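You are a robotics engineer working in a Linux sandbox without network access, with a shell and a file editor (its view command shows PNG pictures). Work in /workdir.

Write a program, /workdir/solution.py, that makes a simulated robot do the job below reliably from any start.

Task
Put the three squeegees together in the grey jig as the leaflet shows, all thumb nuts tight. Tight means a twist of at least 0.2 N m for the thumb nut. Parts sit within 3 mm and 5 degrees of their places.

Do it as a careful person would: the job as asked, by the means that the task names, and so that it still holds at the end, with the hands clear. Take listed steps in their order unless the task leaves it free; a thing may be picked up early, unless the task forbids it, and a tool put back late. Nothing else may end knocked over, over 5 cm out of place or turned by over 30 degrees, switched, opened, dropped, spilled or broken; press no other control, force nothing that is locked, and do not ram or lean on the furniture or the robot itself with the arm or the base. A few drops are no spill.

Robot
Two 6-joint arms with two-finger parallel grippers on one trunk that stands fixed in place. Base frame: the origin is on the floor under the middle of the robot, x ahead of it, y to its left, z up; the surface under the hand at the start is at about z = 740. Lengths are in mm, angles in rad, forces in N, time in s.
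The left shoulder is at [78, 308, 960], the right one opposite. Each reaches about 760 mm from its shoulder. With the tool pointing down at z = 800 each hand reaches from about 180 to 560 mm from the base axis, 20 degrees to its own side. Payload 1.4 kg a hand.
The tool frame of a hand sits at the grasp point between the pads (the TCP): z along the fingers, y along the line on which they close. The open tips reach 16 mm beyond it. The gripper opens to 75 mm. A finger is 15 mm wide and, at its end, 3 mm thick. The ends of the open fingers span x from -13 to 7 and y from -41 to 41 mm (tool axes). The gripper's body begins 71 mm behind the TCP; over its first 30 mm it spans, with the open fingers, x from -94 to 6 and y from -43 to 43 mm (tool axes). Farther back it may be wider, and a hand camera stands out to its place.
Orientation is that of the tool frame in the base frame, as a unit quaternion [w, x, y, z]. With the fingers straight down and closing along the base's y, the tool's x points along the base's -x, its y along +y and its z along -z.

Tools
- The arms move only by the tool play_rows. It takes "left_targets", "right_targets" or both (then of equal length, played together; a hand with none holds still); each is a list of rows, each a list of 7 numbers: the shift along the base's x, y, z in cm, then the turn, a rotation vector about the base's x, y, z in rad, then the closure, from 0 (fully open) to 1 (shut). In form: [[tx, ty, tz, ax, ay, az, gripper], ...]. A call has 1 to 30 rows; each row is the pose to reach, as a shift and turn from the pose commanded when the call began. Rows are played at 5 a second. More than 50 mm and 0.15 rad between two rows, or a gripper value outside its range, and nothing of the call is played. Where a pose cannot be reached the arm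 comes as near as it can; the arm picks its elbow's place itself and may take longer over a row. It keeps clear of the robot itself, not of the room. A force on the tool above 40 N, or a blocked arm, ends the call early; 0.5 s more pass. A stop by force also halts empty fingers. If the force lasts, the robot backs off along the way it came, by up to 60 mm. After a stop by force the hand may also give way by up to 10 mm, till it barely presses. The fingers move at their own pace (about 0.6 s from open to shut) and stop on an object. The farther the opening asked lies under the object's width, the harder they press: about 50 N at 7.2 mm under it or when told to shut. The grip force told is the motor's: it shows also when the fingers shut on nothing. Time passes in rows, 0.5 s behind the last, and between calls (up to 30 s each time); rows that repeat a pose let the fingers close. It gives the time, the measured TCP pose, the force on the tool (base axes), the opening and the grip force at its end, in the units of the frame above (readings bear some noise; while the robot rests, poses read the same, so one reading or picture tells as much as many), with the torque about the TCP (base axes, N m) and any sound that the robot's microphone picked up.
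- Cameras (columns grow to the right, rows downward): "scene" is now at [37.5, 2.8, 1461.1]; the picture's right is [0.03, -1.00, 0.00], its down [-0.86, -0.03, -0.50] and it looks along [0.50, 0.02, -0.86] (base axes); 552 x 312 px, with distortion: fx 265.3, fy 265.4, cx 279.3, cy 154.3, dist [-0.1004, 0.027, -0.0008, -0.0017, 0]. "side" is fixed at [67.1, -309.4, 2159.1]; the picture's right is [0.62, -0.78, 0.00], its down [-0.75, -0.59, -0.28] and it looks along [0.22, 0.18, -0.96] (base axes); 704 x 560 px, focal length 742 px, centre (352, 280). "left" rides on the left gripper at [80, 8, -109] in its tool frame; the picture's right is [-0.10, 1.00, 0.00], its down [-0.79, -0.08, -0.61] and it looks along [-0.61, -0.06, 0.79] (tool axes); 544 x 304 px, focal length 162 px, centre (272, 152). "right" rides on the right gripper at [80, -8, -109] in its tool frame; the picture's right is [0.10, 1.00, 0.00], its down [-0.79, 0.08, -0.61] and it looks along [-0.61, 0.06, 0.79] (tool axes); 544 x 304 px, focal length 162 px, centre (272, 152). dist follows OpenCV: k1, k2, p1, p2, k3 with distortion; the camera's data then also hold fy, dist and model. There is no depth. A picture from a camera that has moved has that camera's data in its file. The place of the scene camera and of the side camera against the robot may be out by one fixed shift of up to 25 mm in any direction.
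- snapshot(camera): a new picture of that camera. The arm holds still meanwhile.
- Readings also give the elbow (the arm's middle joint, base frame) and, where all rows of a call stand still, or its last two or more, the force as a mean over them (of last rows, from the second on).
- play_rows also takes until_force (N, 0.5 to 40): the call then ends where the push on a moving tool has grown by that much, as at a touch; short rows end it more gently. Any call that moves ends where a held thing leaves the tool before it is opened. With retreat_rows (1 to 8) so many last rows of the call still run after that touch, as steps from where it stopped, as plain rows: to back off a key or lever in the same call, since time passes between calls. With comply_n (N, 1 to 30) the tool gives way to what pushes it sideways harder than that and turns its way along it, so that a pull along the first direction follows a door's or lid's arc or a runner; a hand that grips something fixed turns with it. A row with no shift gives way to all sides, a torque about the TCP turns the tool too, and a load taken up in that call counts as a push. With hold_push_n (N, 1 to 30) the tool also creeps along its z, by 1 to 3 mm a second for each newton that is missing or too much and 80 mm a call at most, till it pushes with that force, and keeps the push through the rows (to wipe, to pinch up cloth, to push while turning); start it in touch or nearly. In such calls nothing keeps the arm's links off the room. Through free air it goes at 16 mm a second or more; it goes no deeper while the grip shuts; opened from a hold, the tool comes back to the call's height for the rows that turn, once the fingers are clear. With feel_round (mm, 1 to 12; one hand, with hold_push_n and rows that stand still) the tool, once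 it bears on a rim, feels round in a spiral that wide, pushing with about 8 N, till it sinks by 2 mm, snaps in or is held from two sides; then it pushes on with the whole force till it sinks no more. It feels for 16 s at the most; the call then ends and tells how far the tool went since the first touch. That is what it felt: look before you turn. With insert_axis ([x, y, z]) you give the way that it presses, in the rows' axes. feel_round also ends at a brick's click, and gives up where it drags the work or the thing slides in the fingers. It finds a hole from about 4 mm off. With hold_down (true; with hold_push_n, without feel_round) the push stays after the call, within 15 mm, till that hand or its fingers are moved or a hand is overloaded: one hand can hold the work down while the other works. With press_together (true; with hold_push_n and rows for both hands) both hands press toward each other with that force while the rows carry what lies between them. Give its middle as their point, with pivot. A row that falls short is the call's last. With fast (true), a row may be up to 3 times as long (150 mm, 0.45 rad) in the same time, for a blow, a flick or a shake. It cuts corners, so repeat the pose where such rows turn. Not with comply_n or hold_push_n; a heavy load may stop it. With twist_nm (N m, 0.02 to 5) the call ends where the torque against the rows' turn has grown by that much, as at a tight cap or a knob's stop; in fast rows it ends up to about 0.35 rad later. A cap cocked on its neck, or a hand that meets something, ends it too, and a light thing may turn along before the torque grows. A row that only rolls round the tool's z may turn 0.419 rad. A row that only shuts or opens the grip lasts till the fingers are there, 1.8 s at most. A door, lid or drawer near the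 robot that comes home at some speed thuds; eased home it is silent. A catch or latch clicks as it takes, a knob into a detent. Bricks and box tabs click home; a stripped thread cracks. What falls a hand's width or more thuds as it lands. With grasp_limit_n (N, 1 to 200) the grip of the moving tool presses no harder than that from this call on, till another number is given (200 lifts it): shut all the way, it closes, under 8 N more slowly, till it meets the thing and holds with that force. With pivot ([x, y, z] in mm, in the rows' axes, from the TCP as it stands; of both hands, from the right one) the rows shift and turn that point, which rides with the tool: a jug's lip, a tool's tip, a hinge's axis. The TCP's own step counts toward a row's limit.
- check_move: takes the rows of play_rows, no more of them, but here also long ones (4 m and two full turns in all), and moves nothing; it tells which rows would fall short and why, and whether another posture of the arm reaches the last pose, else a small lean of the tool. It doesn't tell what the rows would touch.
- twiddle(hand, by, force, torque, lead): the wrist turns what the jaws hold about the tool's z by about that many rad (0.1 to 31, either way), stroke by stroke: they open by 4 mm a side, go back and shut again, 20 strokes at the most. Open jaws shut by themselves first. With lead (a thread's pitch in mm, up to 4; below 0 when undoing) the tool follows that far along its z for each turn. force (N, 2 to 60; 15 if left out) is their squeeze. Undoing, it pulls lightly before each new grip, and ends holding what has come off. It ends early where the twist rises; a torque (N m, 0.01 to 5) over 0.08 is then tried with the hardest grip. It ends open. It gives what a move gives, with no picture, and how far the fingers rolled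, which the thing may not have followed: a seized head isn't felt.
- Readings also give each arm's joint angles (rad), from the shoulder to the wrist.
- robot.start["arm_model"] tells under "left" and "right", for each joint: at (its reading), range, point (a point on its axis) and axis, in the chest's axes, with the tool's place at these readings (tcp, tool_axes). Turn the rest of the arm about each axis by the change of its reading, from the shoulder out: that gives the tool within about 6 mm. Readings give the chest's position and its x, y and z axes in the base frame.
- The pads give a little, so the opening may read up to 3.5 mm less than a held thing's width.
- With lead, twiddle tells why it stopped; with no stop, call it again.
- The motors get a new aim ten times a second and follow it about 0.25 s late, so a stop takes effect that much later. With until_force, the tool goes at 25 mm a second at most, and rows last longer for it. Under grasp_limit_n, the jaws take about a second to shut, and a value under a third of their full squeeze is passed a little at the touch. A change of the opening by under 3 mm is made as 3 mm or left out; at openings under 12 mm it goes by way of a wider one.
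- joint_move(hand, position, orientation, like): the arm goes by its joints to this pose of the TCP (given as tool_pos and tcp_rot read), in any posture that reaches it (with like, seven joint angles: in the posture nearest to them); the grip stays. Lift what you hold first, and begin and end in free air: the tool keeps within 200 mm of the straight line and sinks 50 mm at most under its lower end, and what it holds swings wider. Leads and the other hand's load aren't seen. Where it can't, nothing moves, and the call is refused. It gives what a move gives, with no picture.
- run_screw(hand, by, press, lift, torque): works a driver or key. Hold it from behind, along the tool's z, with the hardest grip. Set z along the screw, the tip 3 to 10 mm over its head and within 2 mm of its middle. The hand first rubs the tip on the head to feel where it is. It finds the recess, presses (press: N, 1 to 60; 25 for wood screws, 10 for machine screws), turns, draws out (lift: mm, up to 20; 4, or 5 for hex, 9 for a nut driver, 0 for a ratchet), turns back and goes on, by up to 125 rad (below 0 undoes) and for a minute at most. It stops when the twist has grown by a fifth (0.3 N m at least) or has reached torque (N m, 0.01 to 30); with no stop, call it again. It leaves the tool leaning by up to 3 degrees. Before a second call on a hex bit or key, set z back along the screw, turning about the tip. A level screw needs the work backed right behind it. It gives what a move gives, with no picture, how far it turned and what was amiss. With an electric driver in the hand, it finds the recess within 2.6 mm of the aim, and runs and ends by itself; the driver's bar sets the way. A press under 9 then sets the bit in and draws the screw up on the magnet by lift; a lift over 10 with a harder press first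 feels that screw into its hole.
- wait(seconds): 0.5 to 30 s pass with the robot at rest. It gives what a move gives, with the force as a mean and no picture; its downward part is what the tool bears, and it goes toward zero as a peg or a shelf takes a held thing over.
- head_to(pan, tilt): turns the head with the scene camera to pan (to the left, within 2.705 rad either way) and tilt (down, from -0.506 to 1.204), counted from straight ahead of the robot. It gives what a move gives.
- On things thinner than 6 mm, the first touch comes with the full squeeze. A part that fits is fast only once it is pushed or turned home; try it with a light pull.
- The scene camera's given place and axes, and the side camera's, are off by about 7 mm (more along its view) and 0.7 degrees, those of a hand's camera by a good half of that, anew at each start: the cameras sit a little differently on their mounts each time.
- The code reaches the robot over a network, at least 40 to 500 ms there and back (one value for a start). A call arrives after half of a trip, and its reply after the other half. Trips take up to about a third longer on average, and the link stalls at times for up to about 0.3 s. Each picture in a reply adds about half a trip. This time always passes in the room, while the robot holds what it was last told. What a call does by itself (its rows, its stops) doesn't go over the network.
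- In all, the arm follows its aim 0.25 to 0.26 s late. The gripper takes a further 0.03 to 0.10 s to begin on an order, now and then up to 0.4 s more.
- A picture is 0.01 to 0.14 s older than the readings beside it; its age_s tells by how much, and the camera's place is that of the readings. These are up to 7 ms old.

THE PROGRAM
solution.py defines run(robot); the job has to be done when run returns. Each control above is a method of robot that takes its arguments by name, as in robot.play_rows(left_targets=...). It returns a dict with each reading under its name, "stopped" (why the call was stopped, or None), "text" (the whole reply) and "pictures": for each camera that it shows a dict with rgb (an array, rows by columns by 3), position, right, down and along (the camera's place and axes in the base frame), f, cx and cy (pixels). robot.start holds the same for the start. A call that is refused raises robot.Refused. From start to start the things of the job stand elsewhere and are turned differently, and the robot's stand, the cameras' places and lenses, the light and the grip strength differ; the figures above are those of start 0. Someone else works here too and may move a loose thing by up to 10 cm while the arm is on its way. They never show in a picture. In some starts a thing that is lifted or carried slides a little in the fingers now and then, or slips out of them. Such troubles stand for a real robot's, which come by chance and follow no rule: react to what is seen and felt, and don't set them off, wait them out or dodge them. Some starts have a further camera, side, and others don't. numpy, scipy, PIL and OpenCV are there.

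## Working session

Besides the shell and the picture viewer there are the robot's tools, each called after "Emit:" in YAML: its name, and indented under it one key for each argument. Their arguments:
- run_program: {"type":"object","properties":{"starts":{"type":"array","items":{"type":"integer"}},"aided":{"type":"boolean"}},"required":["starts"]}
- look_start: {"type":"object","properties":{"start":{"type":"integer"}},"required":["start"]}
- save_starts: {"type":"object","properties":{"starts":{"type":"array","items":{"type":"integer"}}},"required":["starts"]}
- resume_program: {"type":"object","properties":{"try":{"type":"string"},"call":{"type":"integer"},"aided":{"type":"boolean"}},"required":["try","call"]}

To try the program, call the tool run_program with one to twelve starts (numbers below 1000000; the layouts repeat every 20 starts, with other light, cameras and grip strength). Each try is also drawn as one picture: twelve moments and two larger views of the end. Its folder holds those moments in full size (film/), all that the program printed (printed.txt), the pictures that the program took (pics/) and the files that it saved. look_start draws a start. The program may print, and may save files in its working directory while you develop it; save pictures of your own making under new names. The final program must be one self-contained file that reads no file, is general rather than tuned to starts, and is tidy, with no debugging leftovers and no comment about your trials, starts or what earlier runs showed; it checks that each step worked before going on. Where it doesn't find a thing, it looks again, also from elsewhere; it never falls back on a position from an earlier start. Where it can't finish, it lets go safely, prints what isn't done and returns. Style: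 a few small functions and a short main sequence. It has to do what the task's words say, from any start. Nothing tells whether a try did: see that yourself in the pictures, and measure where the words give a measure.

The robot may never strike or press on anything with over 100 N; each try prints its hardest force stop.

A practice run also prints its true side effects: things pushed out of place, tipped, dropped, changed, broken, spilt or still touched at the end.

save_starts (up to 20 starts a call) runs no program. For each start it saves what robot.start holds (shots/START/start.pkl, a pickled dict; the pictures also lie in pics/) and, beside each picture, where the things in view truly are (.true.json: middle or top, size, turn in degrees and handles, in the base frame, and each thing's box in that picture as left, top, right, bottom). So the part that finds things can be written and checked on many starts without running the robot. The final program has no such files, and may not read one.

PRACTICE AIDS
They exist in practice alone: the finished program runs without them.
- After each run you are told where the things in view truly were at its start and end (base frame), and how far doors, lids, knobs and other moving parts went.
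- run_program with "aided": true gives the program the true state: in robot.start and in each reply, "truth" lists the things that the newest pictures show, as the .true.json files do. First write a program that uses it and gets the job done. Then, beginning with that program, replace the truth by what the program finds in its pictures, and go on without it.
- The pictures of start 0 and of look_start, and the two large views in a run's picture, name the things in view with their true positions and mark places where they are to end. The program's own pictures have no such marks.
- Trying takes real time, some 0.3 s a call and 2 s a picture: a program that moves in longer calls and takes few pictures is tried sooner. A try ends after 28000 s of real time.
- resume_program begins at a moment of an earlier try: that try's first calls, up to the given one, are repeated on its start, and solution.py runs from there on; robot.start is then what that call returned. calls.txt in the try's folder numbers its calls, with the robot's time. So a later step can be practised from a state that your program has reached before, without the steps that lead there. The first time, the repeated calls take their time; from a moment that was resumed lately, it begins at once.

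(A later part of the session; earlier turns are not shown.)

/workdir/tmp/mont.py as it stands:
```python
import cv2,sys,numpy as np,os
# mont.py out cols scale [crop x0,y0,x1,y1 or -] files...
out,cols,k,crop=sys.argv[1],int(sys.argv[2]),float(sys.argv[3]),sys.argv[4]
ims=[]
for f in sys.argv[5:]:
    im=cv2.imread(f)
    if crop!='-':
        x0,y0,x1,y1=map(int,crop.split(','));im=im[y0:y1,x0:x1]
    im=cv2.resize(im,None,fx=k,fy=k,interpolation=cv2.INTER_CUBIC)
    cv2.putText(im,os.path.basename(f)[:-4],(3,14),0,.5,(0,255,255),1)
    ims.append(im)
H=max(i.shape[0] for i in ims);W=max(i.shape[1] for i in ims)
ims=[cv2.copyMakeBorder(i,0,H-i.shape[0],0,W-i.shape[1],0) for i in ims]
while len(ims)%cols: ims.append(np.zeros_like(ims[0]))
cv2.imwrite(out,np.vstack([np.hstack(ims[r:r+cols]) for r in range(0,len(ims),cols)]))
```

Emit:
run_program:
  starts: [6,19,12]
  aided: true

```text
start 6: the program ran to its end; ended at 186 s after 155 calls; force stops 0; side effects: none; picture: runs/004_start6/film.png
truly, at the start (base frame, mm): squeegee jig middle [450.0, 0.0, 752.0], turned -90.0 degrees; long squeegee handle middle [580.0, 327.0, 766.0], turned -85.0 degrees; orange squeegee rubber middle [586.0, -311.0, 760.0], turned -96.0 degrees; long clamp bar middle [384.0, -291.0, 759.0], turned -96.0 degrees; medium squeegee handle middle [493.0, 320.0, 766.0], turned -85.0 degrees; green squeegee rubber middle [518.0, -305.0, 760.0], turned -96.0 degrees; medium clamp bar middle [334.0, -287.0, 759.0], turned -96.0 degrees; short squeegee handle middle [407.0, 312.0, 766.0], turned -85.0 degrees; blue squeegee rubber middle [451.0, -298.0, 760.0], turned -96.0 degrees; short clamp bar middle [284.0, -282.0, 759.0], turned -96.0 degrees; thumb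 nut middle [348.0, 256.0, 757.0], turned 67.0 degrees; thumb nut middle [434.0, 432.0, 757.0], turned -122.0 degrees; thumb nut middle [272.0, 301.0, 757.0], turned -32.0 degrees; thumb nut middle [353.0, 429.0, 757.0], turned -59.0 degrees; thumb nut middle [387.0, 388.0, 757.0], turned 3.0 degrees; thumb nut middle [516.0, 182.0, 753.0], turned 4.0 degrees
truly, at the end (base frame, mm): squeegee jig middle [391.0, 1.0, 752.0], turned -90.0 degrees; long squeegee handle middle [580.0, 327.0, 766.0], turned -85.0 degrees; orange squeegee rubber middle [586.0, -311.0, 760.0], turned -96.0 degrees; long clamp bar middle [384.0, -291.0, 759.0], turned -96.0 degrees; medium squeegee handle middle [493.0, 320.0, 766.0], turned -85.0 degrees; green squeegee rubber middle [518.0, -305.0, 760.0], turned -96.0 degrees; medium clamp bar middle [334.0, -287.0, 759.0], turned -96.0 degrees; short squeegee handle middle [407.0, 312.0, 766.0], turned -85.0 degrees; blue squeegee rubber middle [451.0, -298.0, 760.0], turned -96.0 degrees; short clamp bar middle [284.0, -282.0, 759.0], turned -96.0 degrees; thumb nut middle [348.0, 256.0, 757.0], turned 67.0 degrees; thumb nut middle [434.0, 432.0, 757.0], turned -122.0 degrees; thumb nut middle [272.0, 301.0, 757.0], turned -32.0 degrees; thumb nut middle [353.0, 429.0, 757.0], turned -59.0 degrees; thumb nut middle [387.0, 388.0, 757.0], turned 3.0 degrees; thumb nut middle [516.0, 182.0, 753.0], turned 4.0 degrees

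start 19: the program ran to its end; ended at 248 s after 155 calls; force stops 0; side effects: none; picture: runs/004_start19/film.png
truly, at the start (base frame, mm): squeegee jig middle [450.0, -50.0, 752.0], turned -90.0 degrees; long squeegee handle middle [578.0, 252.0, 766.0], turned -87.0 degrees; orange squeegee rubber middle [596.0, -339.0, 760.0], turned -87.0 degrees; long clamp bar middle [393.0, -350.0, 759.0], turned -87.0 degrees; medium squeegee handle middle [492.0, 248.0, 766.0], turned -87.0 degrees; green squeegee rubber middle [528.0, -343.0, 760.0], turned -87.0 degrees; medium clamp bar middle [343.0, -353.0, 759.0], turned -87.0 degrees; short squeegee handle middle [405.0, 244.0, 766.0], turned -87.0 degrees; blue squeegee rubber middle [460.0, -346.0, 760.0], turned -87.0 degrees; short clamp bar middle [293.0, -355.0, 759.0], turned -87.0 degrees; thumb nut middle [405.0, 384.0, 748.0], turned 94.0 degrees; thumb nut middle [473.0, 356.0, 757.0], turned -19.0 degrees; thumb nut middle [278.0, 127.0, 757.0], turned 11.0 degrees; thumb nut middle [417.0, 134.0, 757.0], turned 164.0 degrees; thumb nut middle [488.0, 143.0, 757.0], turned 14.0 degrees; thumb nut middle [247.0, 230.0, 753.0], turned 96.0 degrees
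truly, at the end (base frame, mm): squeegee jig middle [518.0, -36.0, 752.0], turned -88.0 degrees; long squeegee handle middle [578.0, 252.0, 766.0], turned -87.0 degrees; orange squeegee rubber middle [596.0, -339.0, 760.0], turned -87.0 degrees; long clamp bar middle [393.0, -350.0, 759.0], turned -87.0 degrees; medium squeegee handle middle [492.0, 248.0, 766.0], turned -87.0 degrees; green squeegee rubber middle [528.0, -343.0, 760.0], turned -87.0 degrees; medium clamp bar middle [343.0, -353.0, 759.0], turned -87.0 degrees; short squeegee handle middle [405.0, 244.0, 766.0], turned -87.0 degrees; blue squeegee rubber middle [460.0, -346.0, 760.0], turned -87.0 degrees; short clamp bar middle [293.0, -355.0, 759.0], turned -87.0 degrees; thumb nut middle [405.0, 384.0, 748.0], turned 94.0 degrees; thumb nut middle [473.0, 356.0, 757.0], turned -19.0 degrees; thumb nut middle [278.0, 127.0, 757.0], turned 11.0 degrees; thumb nut middle [417.0, 134.0, 757.0], turned 164.0 degrees; thumb nut middle [488.0, 143.0, 757.0], turned 14.0 degrees; thumb nut middle [247.0, 230.0, 753.0], turned 96.0 degrees

start 12: the program ran to its end; ended at 179 s after 155 calls; force stops 0; side effects: none; picture: runs/004_start12/film.png
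truly, at the start (base frame, mm): squeegee jig middle [450.0, 100.0, 752.0], turned -90.0 degrees; long squeegee handle middle [578.0, 464.0, 766.0], turned -92.0 degrees; orange squeegee rubber middle [598.0, -226.0, 760.0], turned -91.0 degrees; long clamp bar middle [395.0, -223.0, 759.0], turned -91.0 degrees; medium squeegee handle middle [498.0, 395.0, 766.0], turned -90.0 degrees; green squeegee rubber middle [530.0, -225.0, 760.0], turned -91.0 degrees; medium clamp bar middle [345.0, -222.0, 759.0], turned -91.0 degrees; short squeegee handle middle [411.0, 395.0, 766.0], turned -90.0 degrees; blue squeegee rubber middle [462.0, -224.0, 760.0], turned -91.0 degrees; short clamp bar middle [295.0, -221.0, 759.0], turned -91.0 degrees; thumb nut middle [356.0, 506.0, 757.0], turned 118.0 degrees; thumb nut middle [260.0, 303.0, 753.0], turned 87.0 degrees; thumb nut middle [344.0, 365.0, 757.0], turned 27.0 degrees; thumb nut middle [287.0, 349.0, 757.0], turned -62.0 degrees; thumb nut middle [481.0, 513.0, 757.0], turned -71.0 degrees; thumb nut middle [571.0, 250.0, 753.0], turned 1.0 degrees
truly, at the end (base frame, mm): squeegee jig middle [450.0, 100.0, 752.0], turned -90.0 degrees; long squeegee handle middle [578.0, 464.0, 766.0], turned -92.0 degrees; orange squeegee rubber middle [598.0, -226.0, 760.0], turned -91.0 degrees; long clamp bar middle [395.0, -223.0, 759.0], turned -91.0 degrees; medium squeegee handle middle [498.0, 395.0, 766.0], turned -90.0 degrees; green squeegee rubber middle [530.0, -225.0, 760.0], turned -91.0 degrees; medium clamp bar middle [345.0, -222.0, 759.0], turned -91.0 degrees; short squeegee handle middle [411.0, 395.0, 766.0], turned -90.0 degrees; blue squeegee rubber middle [462.0, -224.0, 760.0], turned -91.0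 degrees; short clamp bar middle [295.0, -221.0, 759.0], turned -91.0 degrees; thumb nut middle [356.0, 506.0, 757.0], turned 118.0 degrees; thumb nut middle [260.0, 303.0, 753.0], turned 87.0 degrees; thumb nut middle [344.0, 365.0, 757.0], turned 27.0 degrees; thumb nut middle [287.0, 349.0, 757.0], turned -62.0 degrees; thumb nut middle [481.0, 513.0, 757.0], turned -71.0 degrees; thumb nut middle [571.0, 250.0, 753.0], turned 1.0 degrees
```

View /workdir/runs/004_start19/film.png

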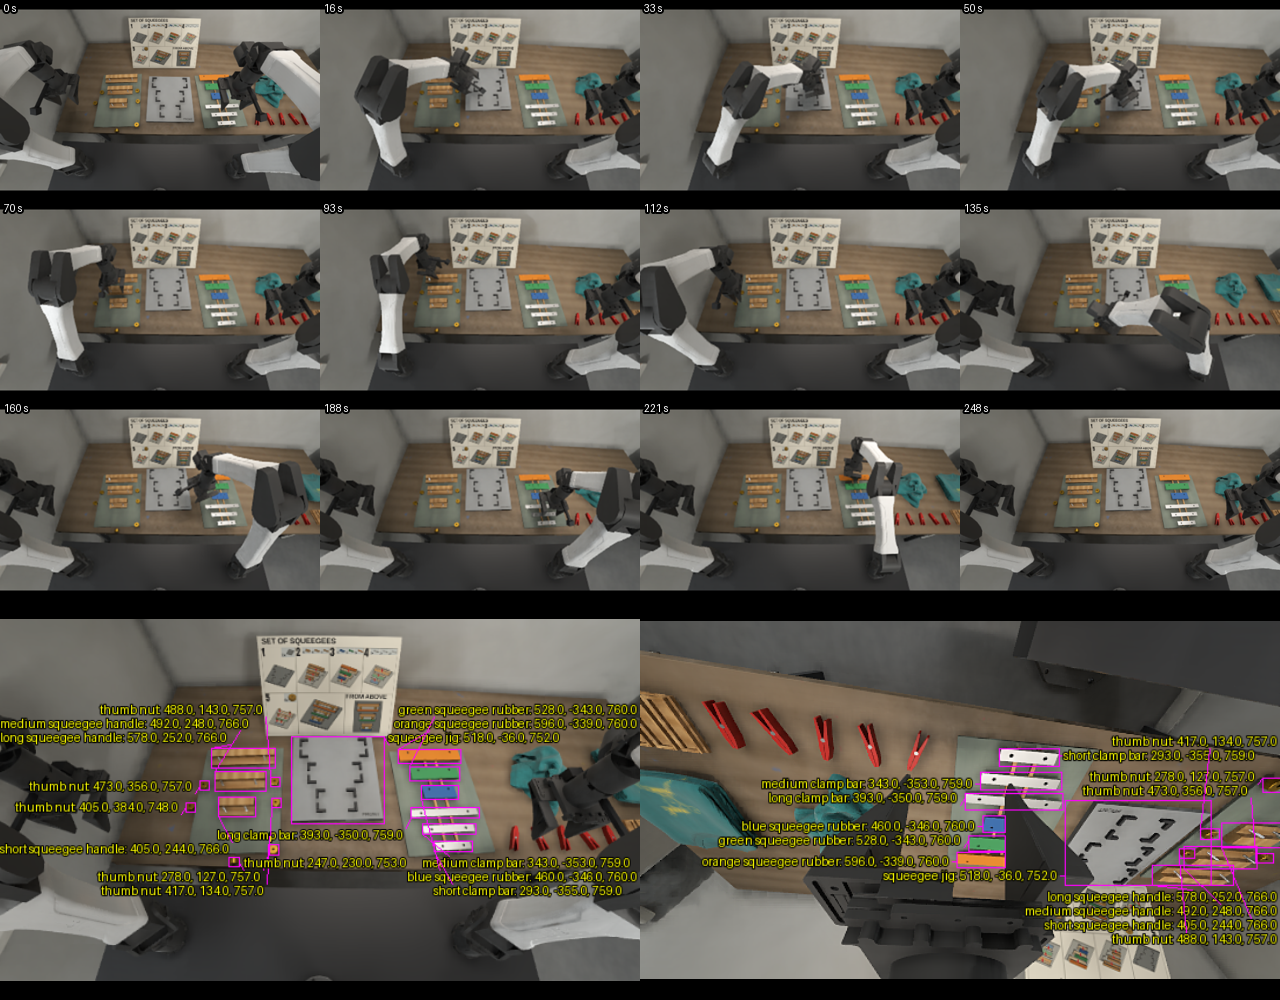

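```bash
cd /workdir; for s in 6 19; do ls runs/004_start$s/pics/*left.png | head -13 | tail -12 > tmp/l$s; done; python3 tmp/mont.py tmp/z1.png 4 0.8 - $(cat tmp/l6 tmp/l19)
```

```text
(no output)
```

View /workdir/tmp/z1.png

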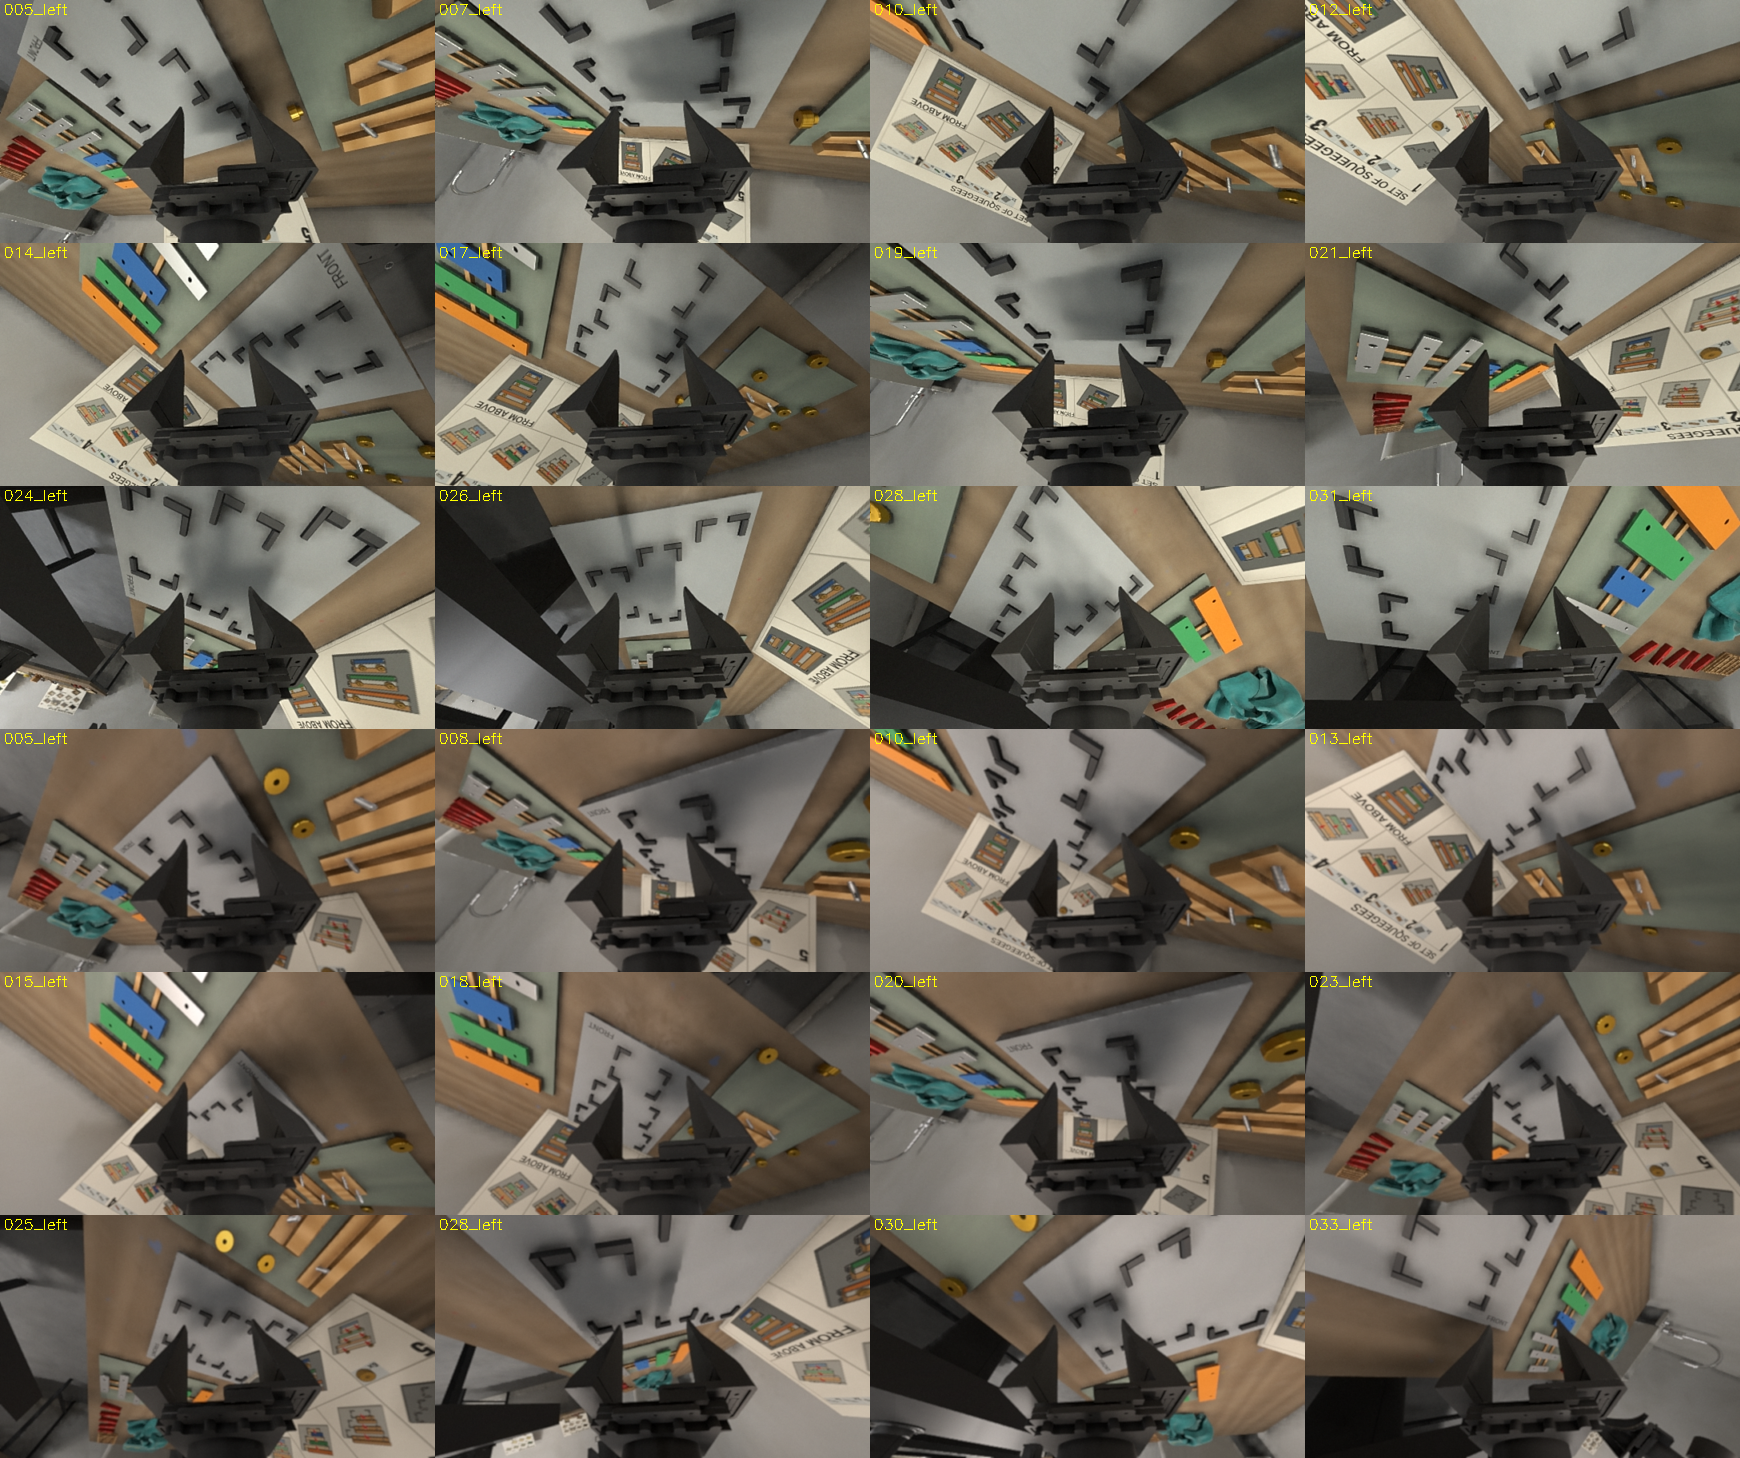

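```bash
cd /workdir; cat > tmp/rect.py <<'E'
import cv2,json,sys,numpy as np,pickle
def proj(c,X):
    d=X-np.array(c['position']);z=d@np.array(c['along']);x=d@np.array(c['right'])/z;y=d@np.array(c['down'])/z
    if 'dist' in c:
        k1,k2,p1,p2,k3=c['dist'];r=x*x+y*y;f=1+k1*r+k2*r*r+k3*r**3
        x,y=x*f+2*p1*x*y+p2*(r+2*x*x),y*f+p1*(r+2*y*y)+2*p2*x*y
    return np.stack([c['f']*x+c['cx'],c.get('fy',c['f'])*y+c['cy']],-1)
def rect(c,x0,x1,y0,y1,z,k):
    xs=np.arange(x1,x0,-1/k);ys=np.arange(y1,y0,-1/k)
    X=np.stack(np.broadcast_arrays(xs[:,None],ys[None],z),-1)
    u=proj(c,X).astype(np.float32)
    return cv2.remap(c['rgb'],u[...,0],u[...,1],cv2.INTER_CUBIC)
if __name__=='__main__':
    d=pickle.load(open('shots/6/start.pkl','rb'))
    im=rect(d['pictures']['side'],250,650,-450,180,760,3)[...,::-1].copy()
    for y in range(-450,180,50): cv2.line(im,(int((180-y)*3),0),(int((180-y)*3),2000),(0,0,255),1);cv2.putText(im,str(y),(int((180-y)*3),12),0,.5,(0,255,255))
    for x in range(250,650,50): cv2.line(im,(0,int((650-x)*3)),(2000,int((650-x)*3)),(0,0,255),1);cv2.putText(im,str(x),(0,int((650-x)*3)),0,.5,(0,255,255))
    cv2.imwrite('tmp/z1.png',im)
E
python3 tmp/rect.py
```

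```text
(no output)
```

View /workdir/tmp/z1.png

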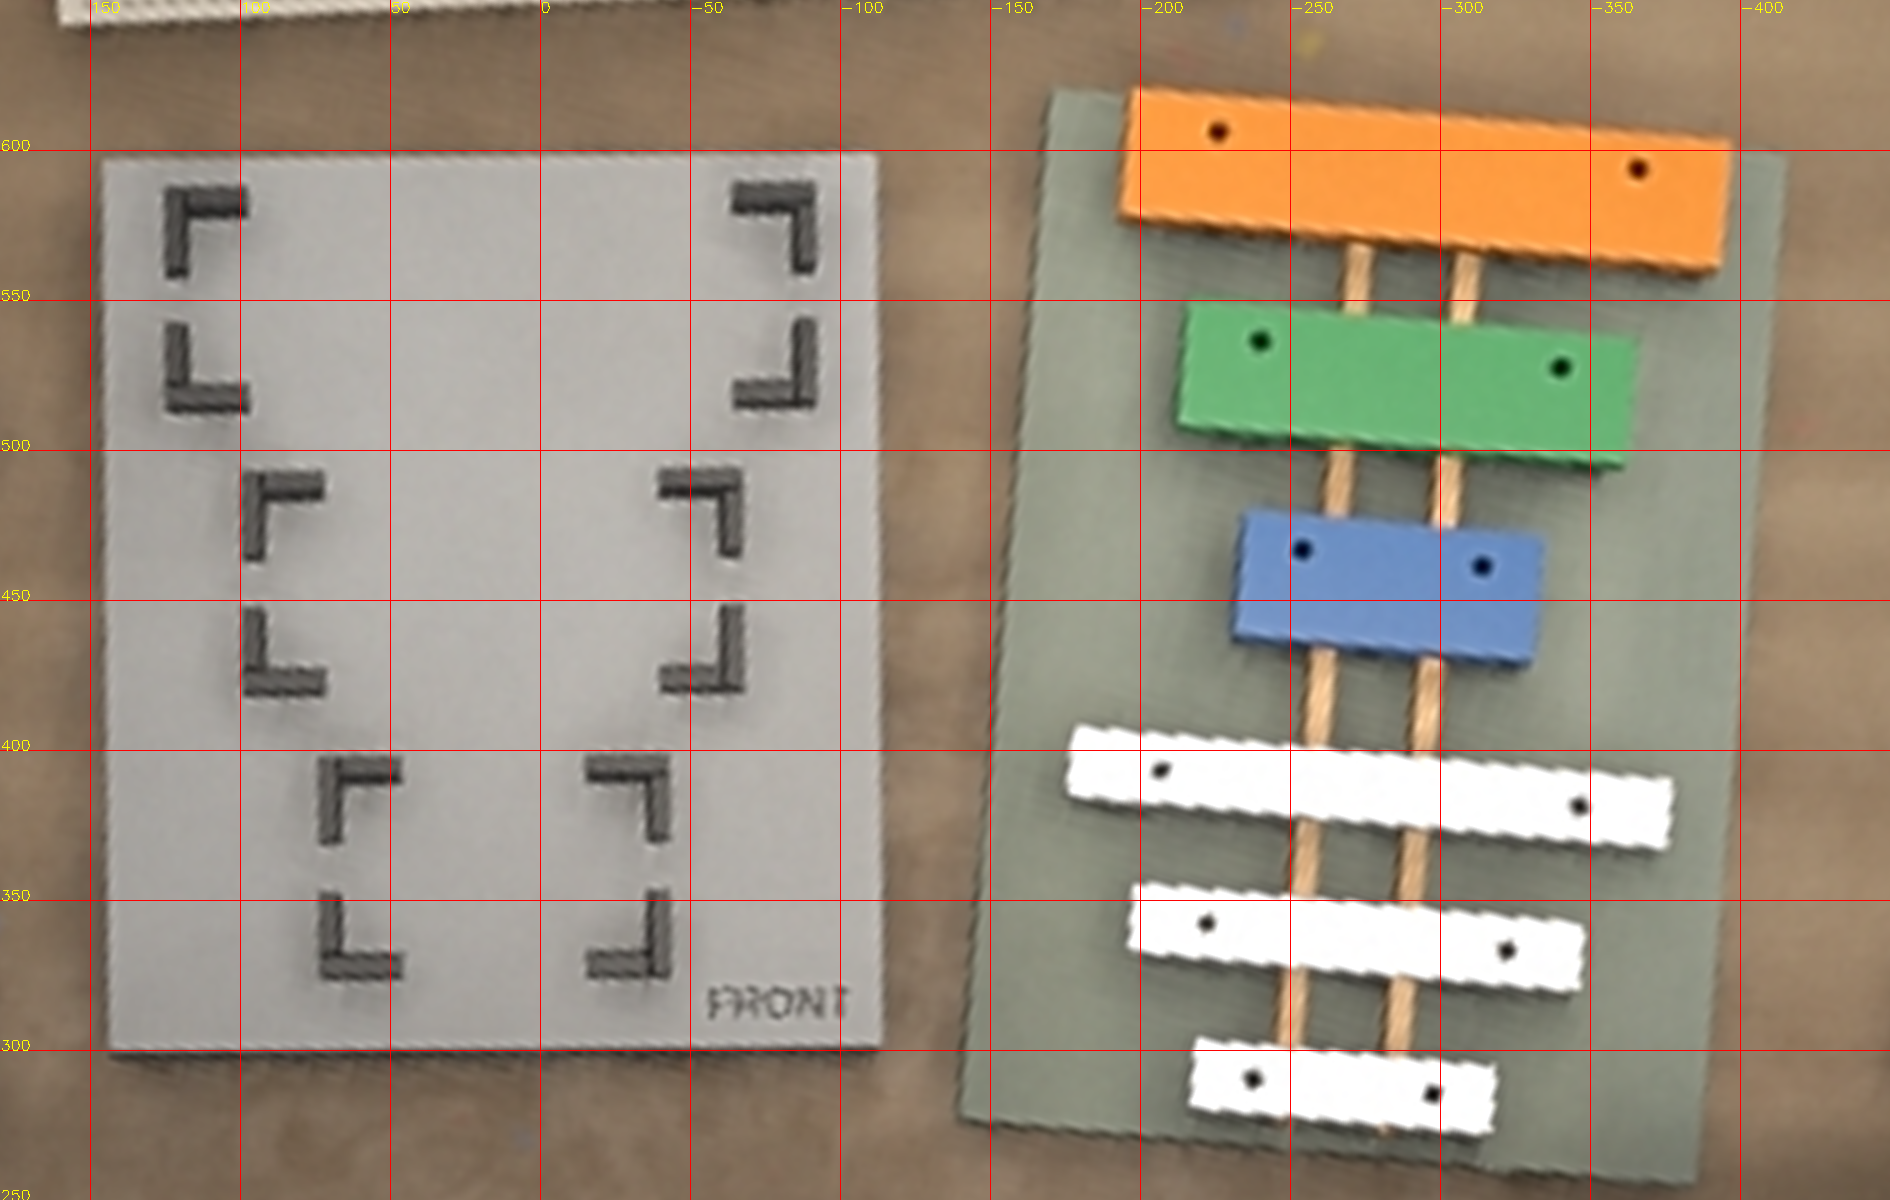

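```bash
cd /workdir; python3 - <<'E'
import pickle,cv2,numpy as np
d=pickle.load(open('runs/004_start6/log.pkl','rb'))['log']
print([(i,e['h'][0],e['tag'][:9]) for i,e in enumerate(d)])
def c(i,x0,y0,w,h,k): return cv2.resize(d[i]['pic']['rgb'][y0:y0+h,x0:x0+w,::-1],None,fx=k,fy=k,interpolation=cv2.INTER_CUBIC)
cv2.imwrite('tmp/z1.png',np.vstack([c(9,140,0,360,130,5),c(2,110,0,360,130,5)]))
ims=[c(i,122,0,300,260,2) for i in (56,58,60,62,64,66,30,31,32,33,34,35)]
cv2.imwrite('tmp/z2.png',np.vstack([np.hstack(ims[i:i+3]) for i in (0,3,6,9)]))
E
```

```text
[(0, 's', 'scene'), (1, 'l', 'jig'), (2, 'l', 'jig'), (3, 'l', 'jig'), (4, 'l', 'jig'), (5, 'l', 'jig'), (6, 'l', 'jig'), (7, 'l', 'jig'), (8, 'l', 'jig'), (9, 'l', 'jig'), (10, 'l', 'jig'), (11, 'l', 'jig'), (12, 'l', 'jig'), (13, 'l', 'jig'), (14, 'l', 'jig'), (15, 'l', 'jig'), (16, 'l', 'jig'), (17, 'l', 'jig'), (18, 'l', 'jig'), (19, 'l', 'jig'), (20, 'l', 'jig'), (21, 'l', 'short squ'), (22, 'l', 'short squ'), (23, 'l', 'short squ'), (24, 'l', 'medium sq'), (25, 'l', 'medium sq'), (26, 'l', 'medium sq'), (27, 'l', 'long sque'), (28, 'l', 'long sque'), (29, 'l', 'long sque'), (30, 'l', 'grip'), (31, 'l', 'grip'), (32, 'l', 'grip'), (33, 'l', 'grip'), (34, 'l', 'grip'), (35, 'l', 'grip'), (36, 'r', 'jig'), (37, 'r', 'jig'), (38, 'r', 'jig'), (39, 'r', 'jig'), (40, 'r', 'jig'), (41, 'r', 'jig'), (42, 'r', 'jig'), (43, 'r', 'jig'), (44, 'r', 'jig'), (45, 'r', 'jig'), (46, 'r', 'jig'), (47, 'r', 'jig'), (48, 'r', 'jig'), (49, 'r', 'jig'), (50, 'r', 'jig'), (51, 'r', 'jig'), (52, 'r', 'jig'), (53, 'r', 'jig'), (54, 'r', 'jig'), (55, 'r', 'jig'), (56, 'r', 'short cla'), (57, 'r', 'short cla'), (58, 'r', 'medium cl'), (59, 'r', 'medium cl'), (60, 'r', 'long clam'), (61, 'r', 'long clam'), (62, 'r', 'blue sque'), (63, 'r',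 'blue sque'), (64, 'r', 'green squ'), (65, 'r', 'green squ'), (66, 'r', 'orange sq'), (67, 'r', 'orange sq'), (68, 'r', 'grip'), (69, 'r', 'grip'), (70, 'r', 'grip'), (71, 'r', 'grip'), (72, 'r', 'grip'), (73, 'r', 'grip')]
```

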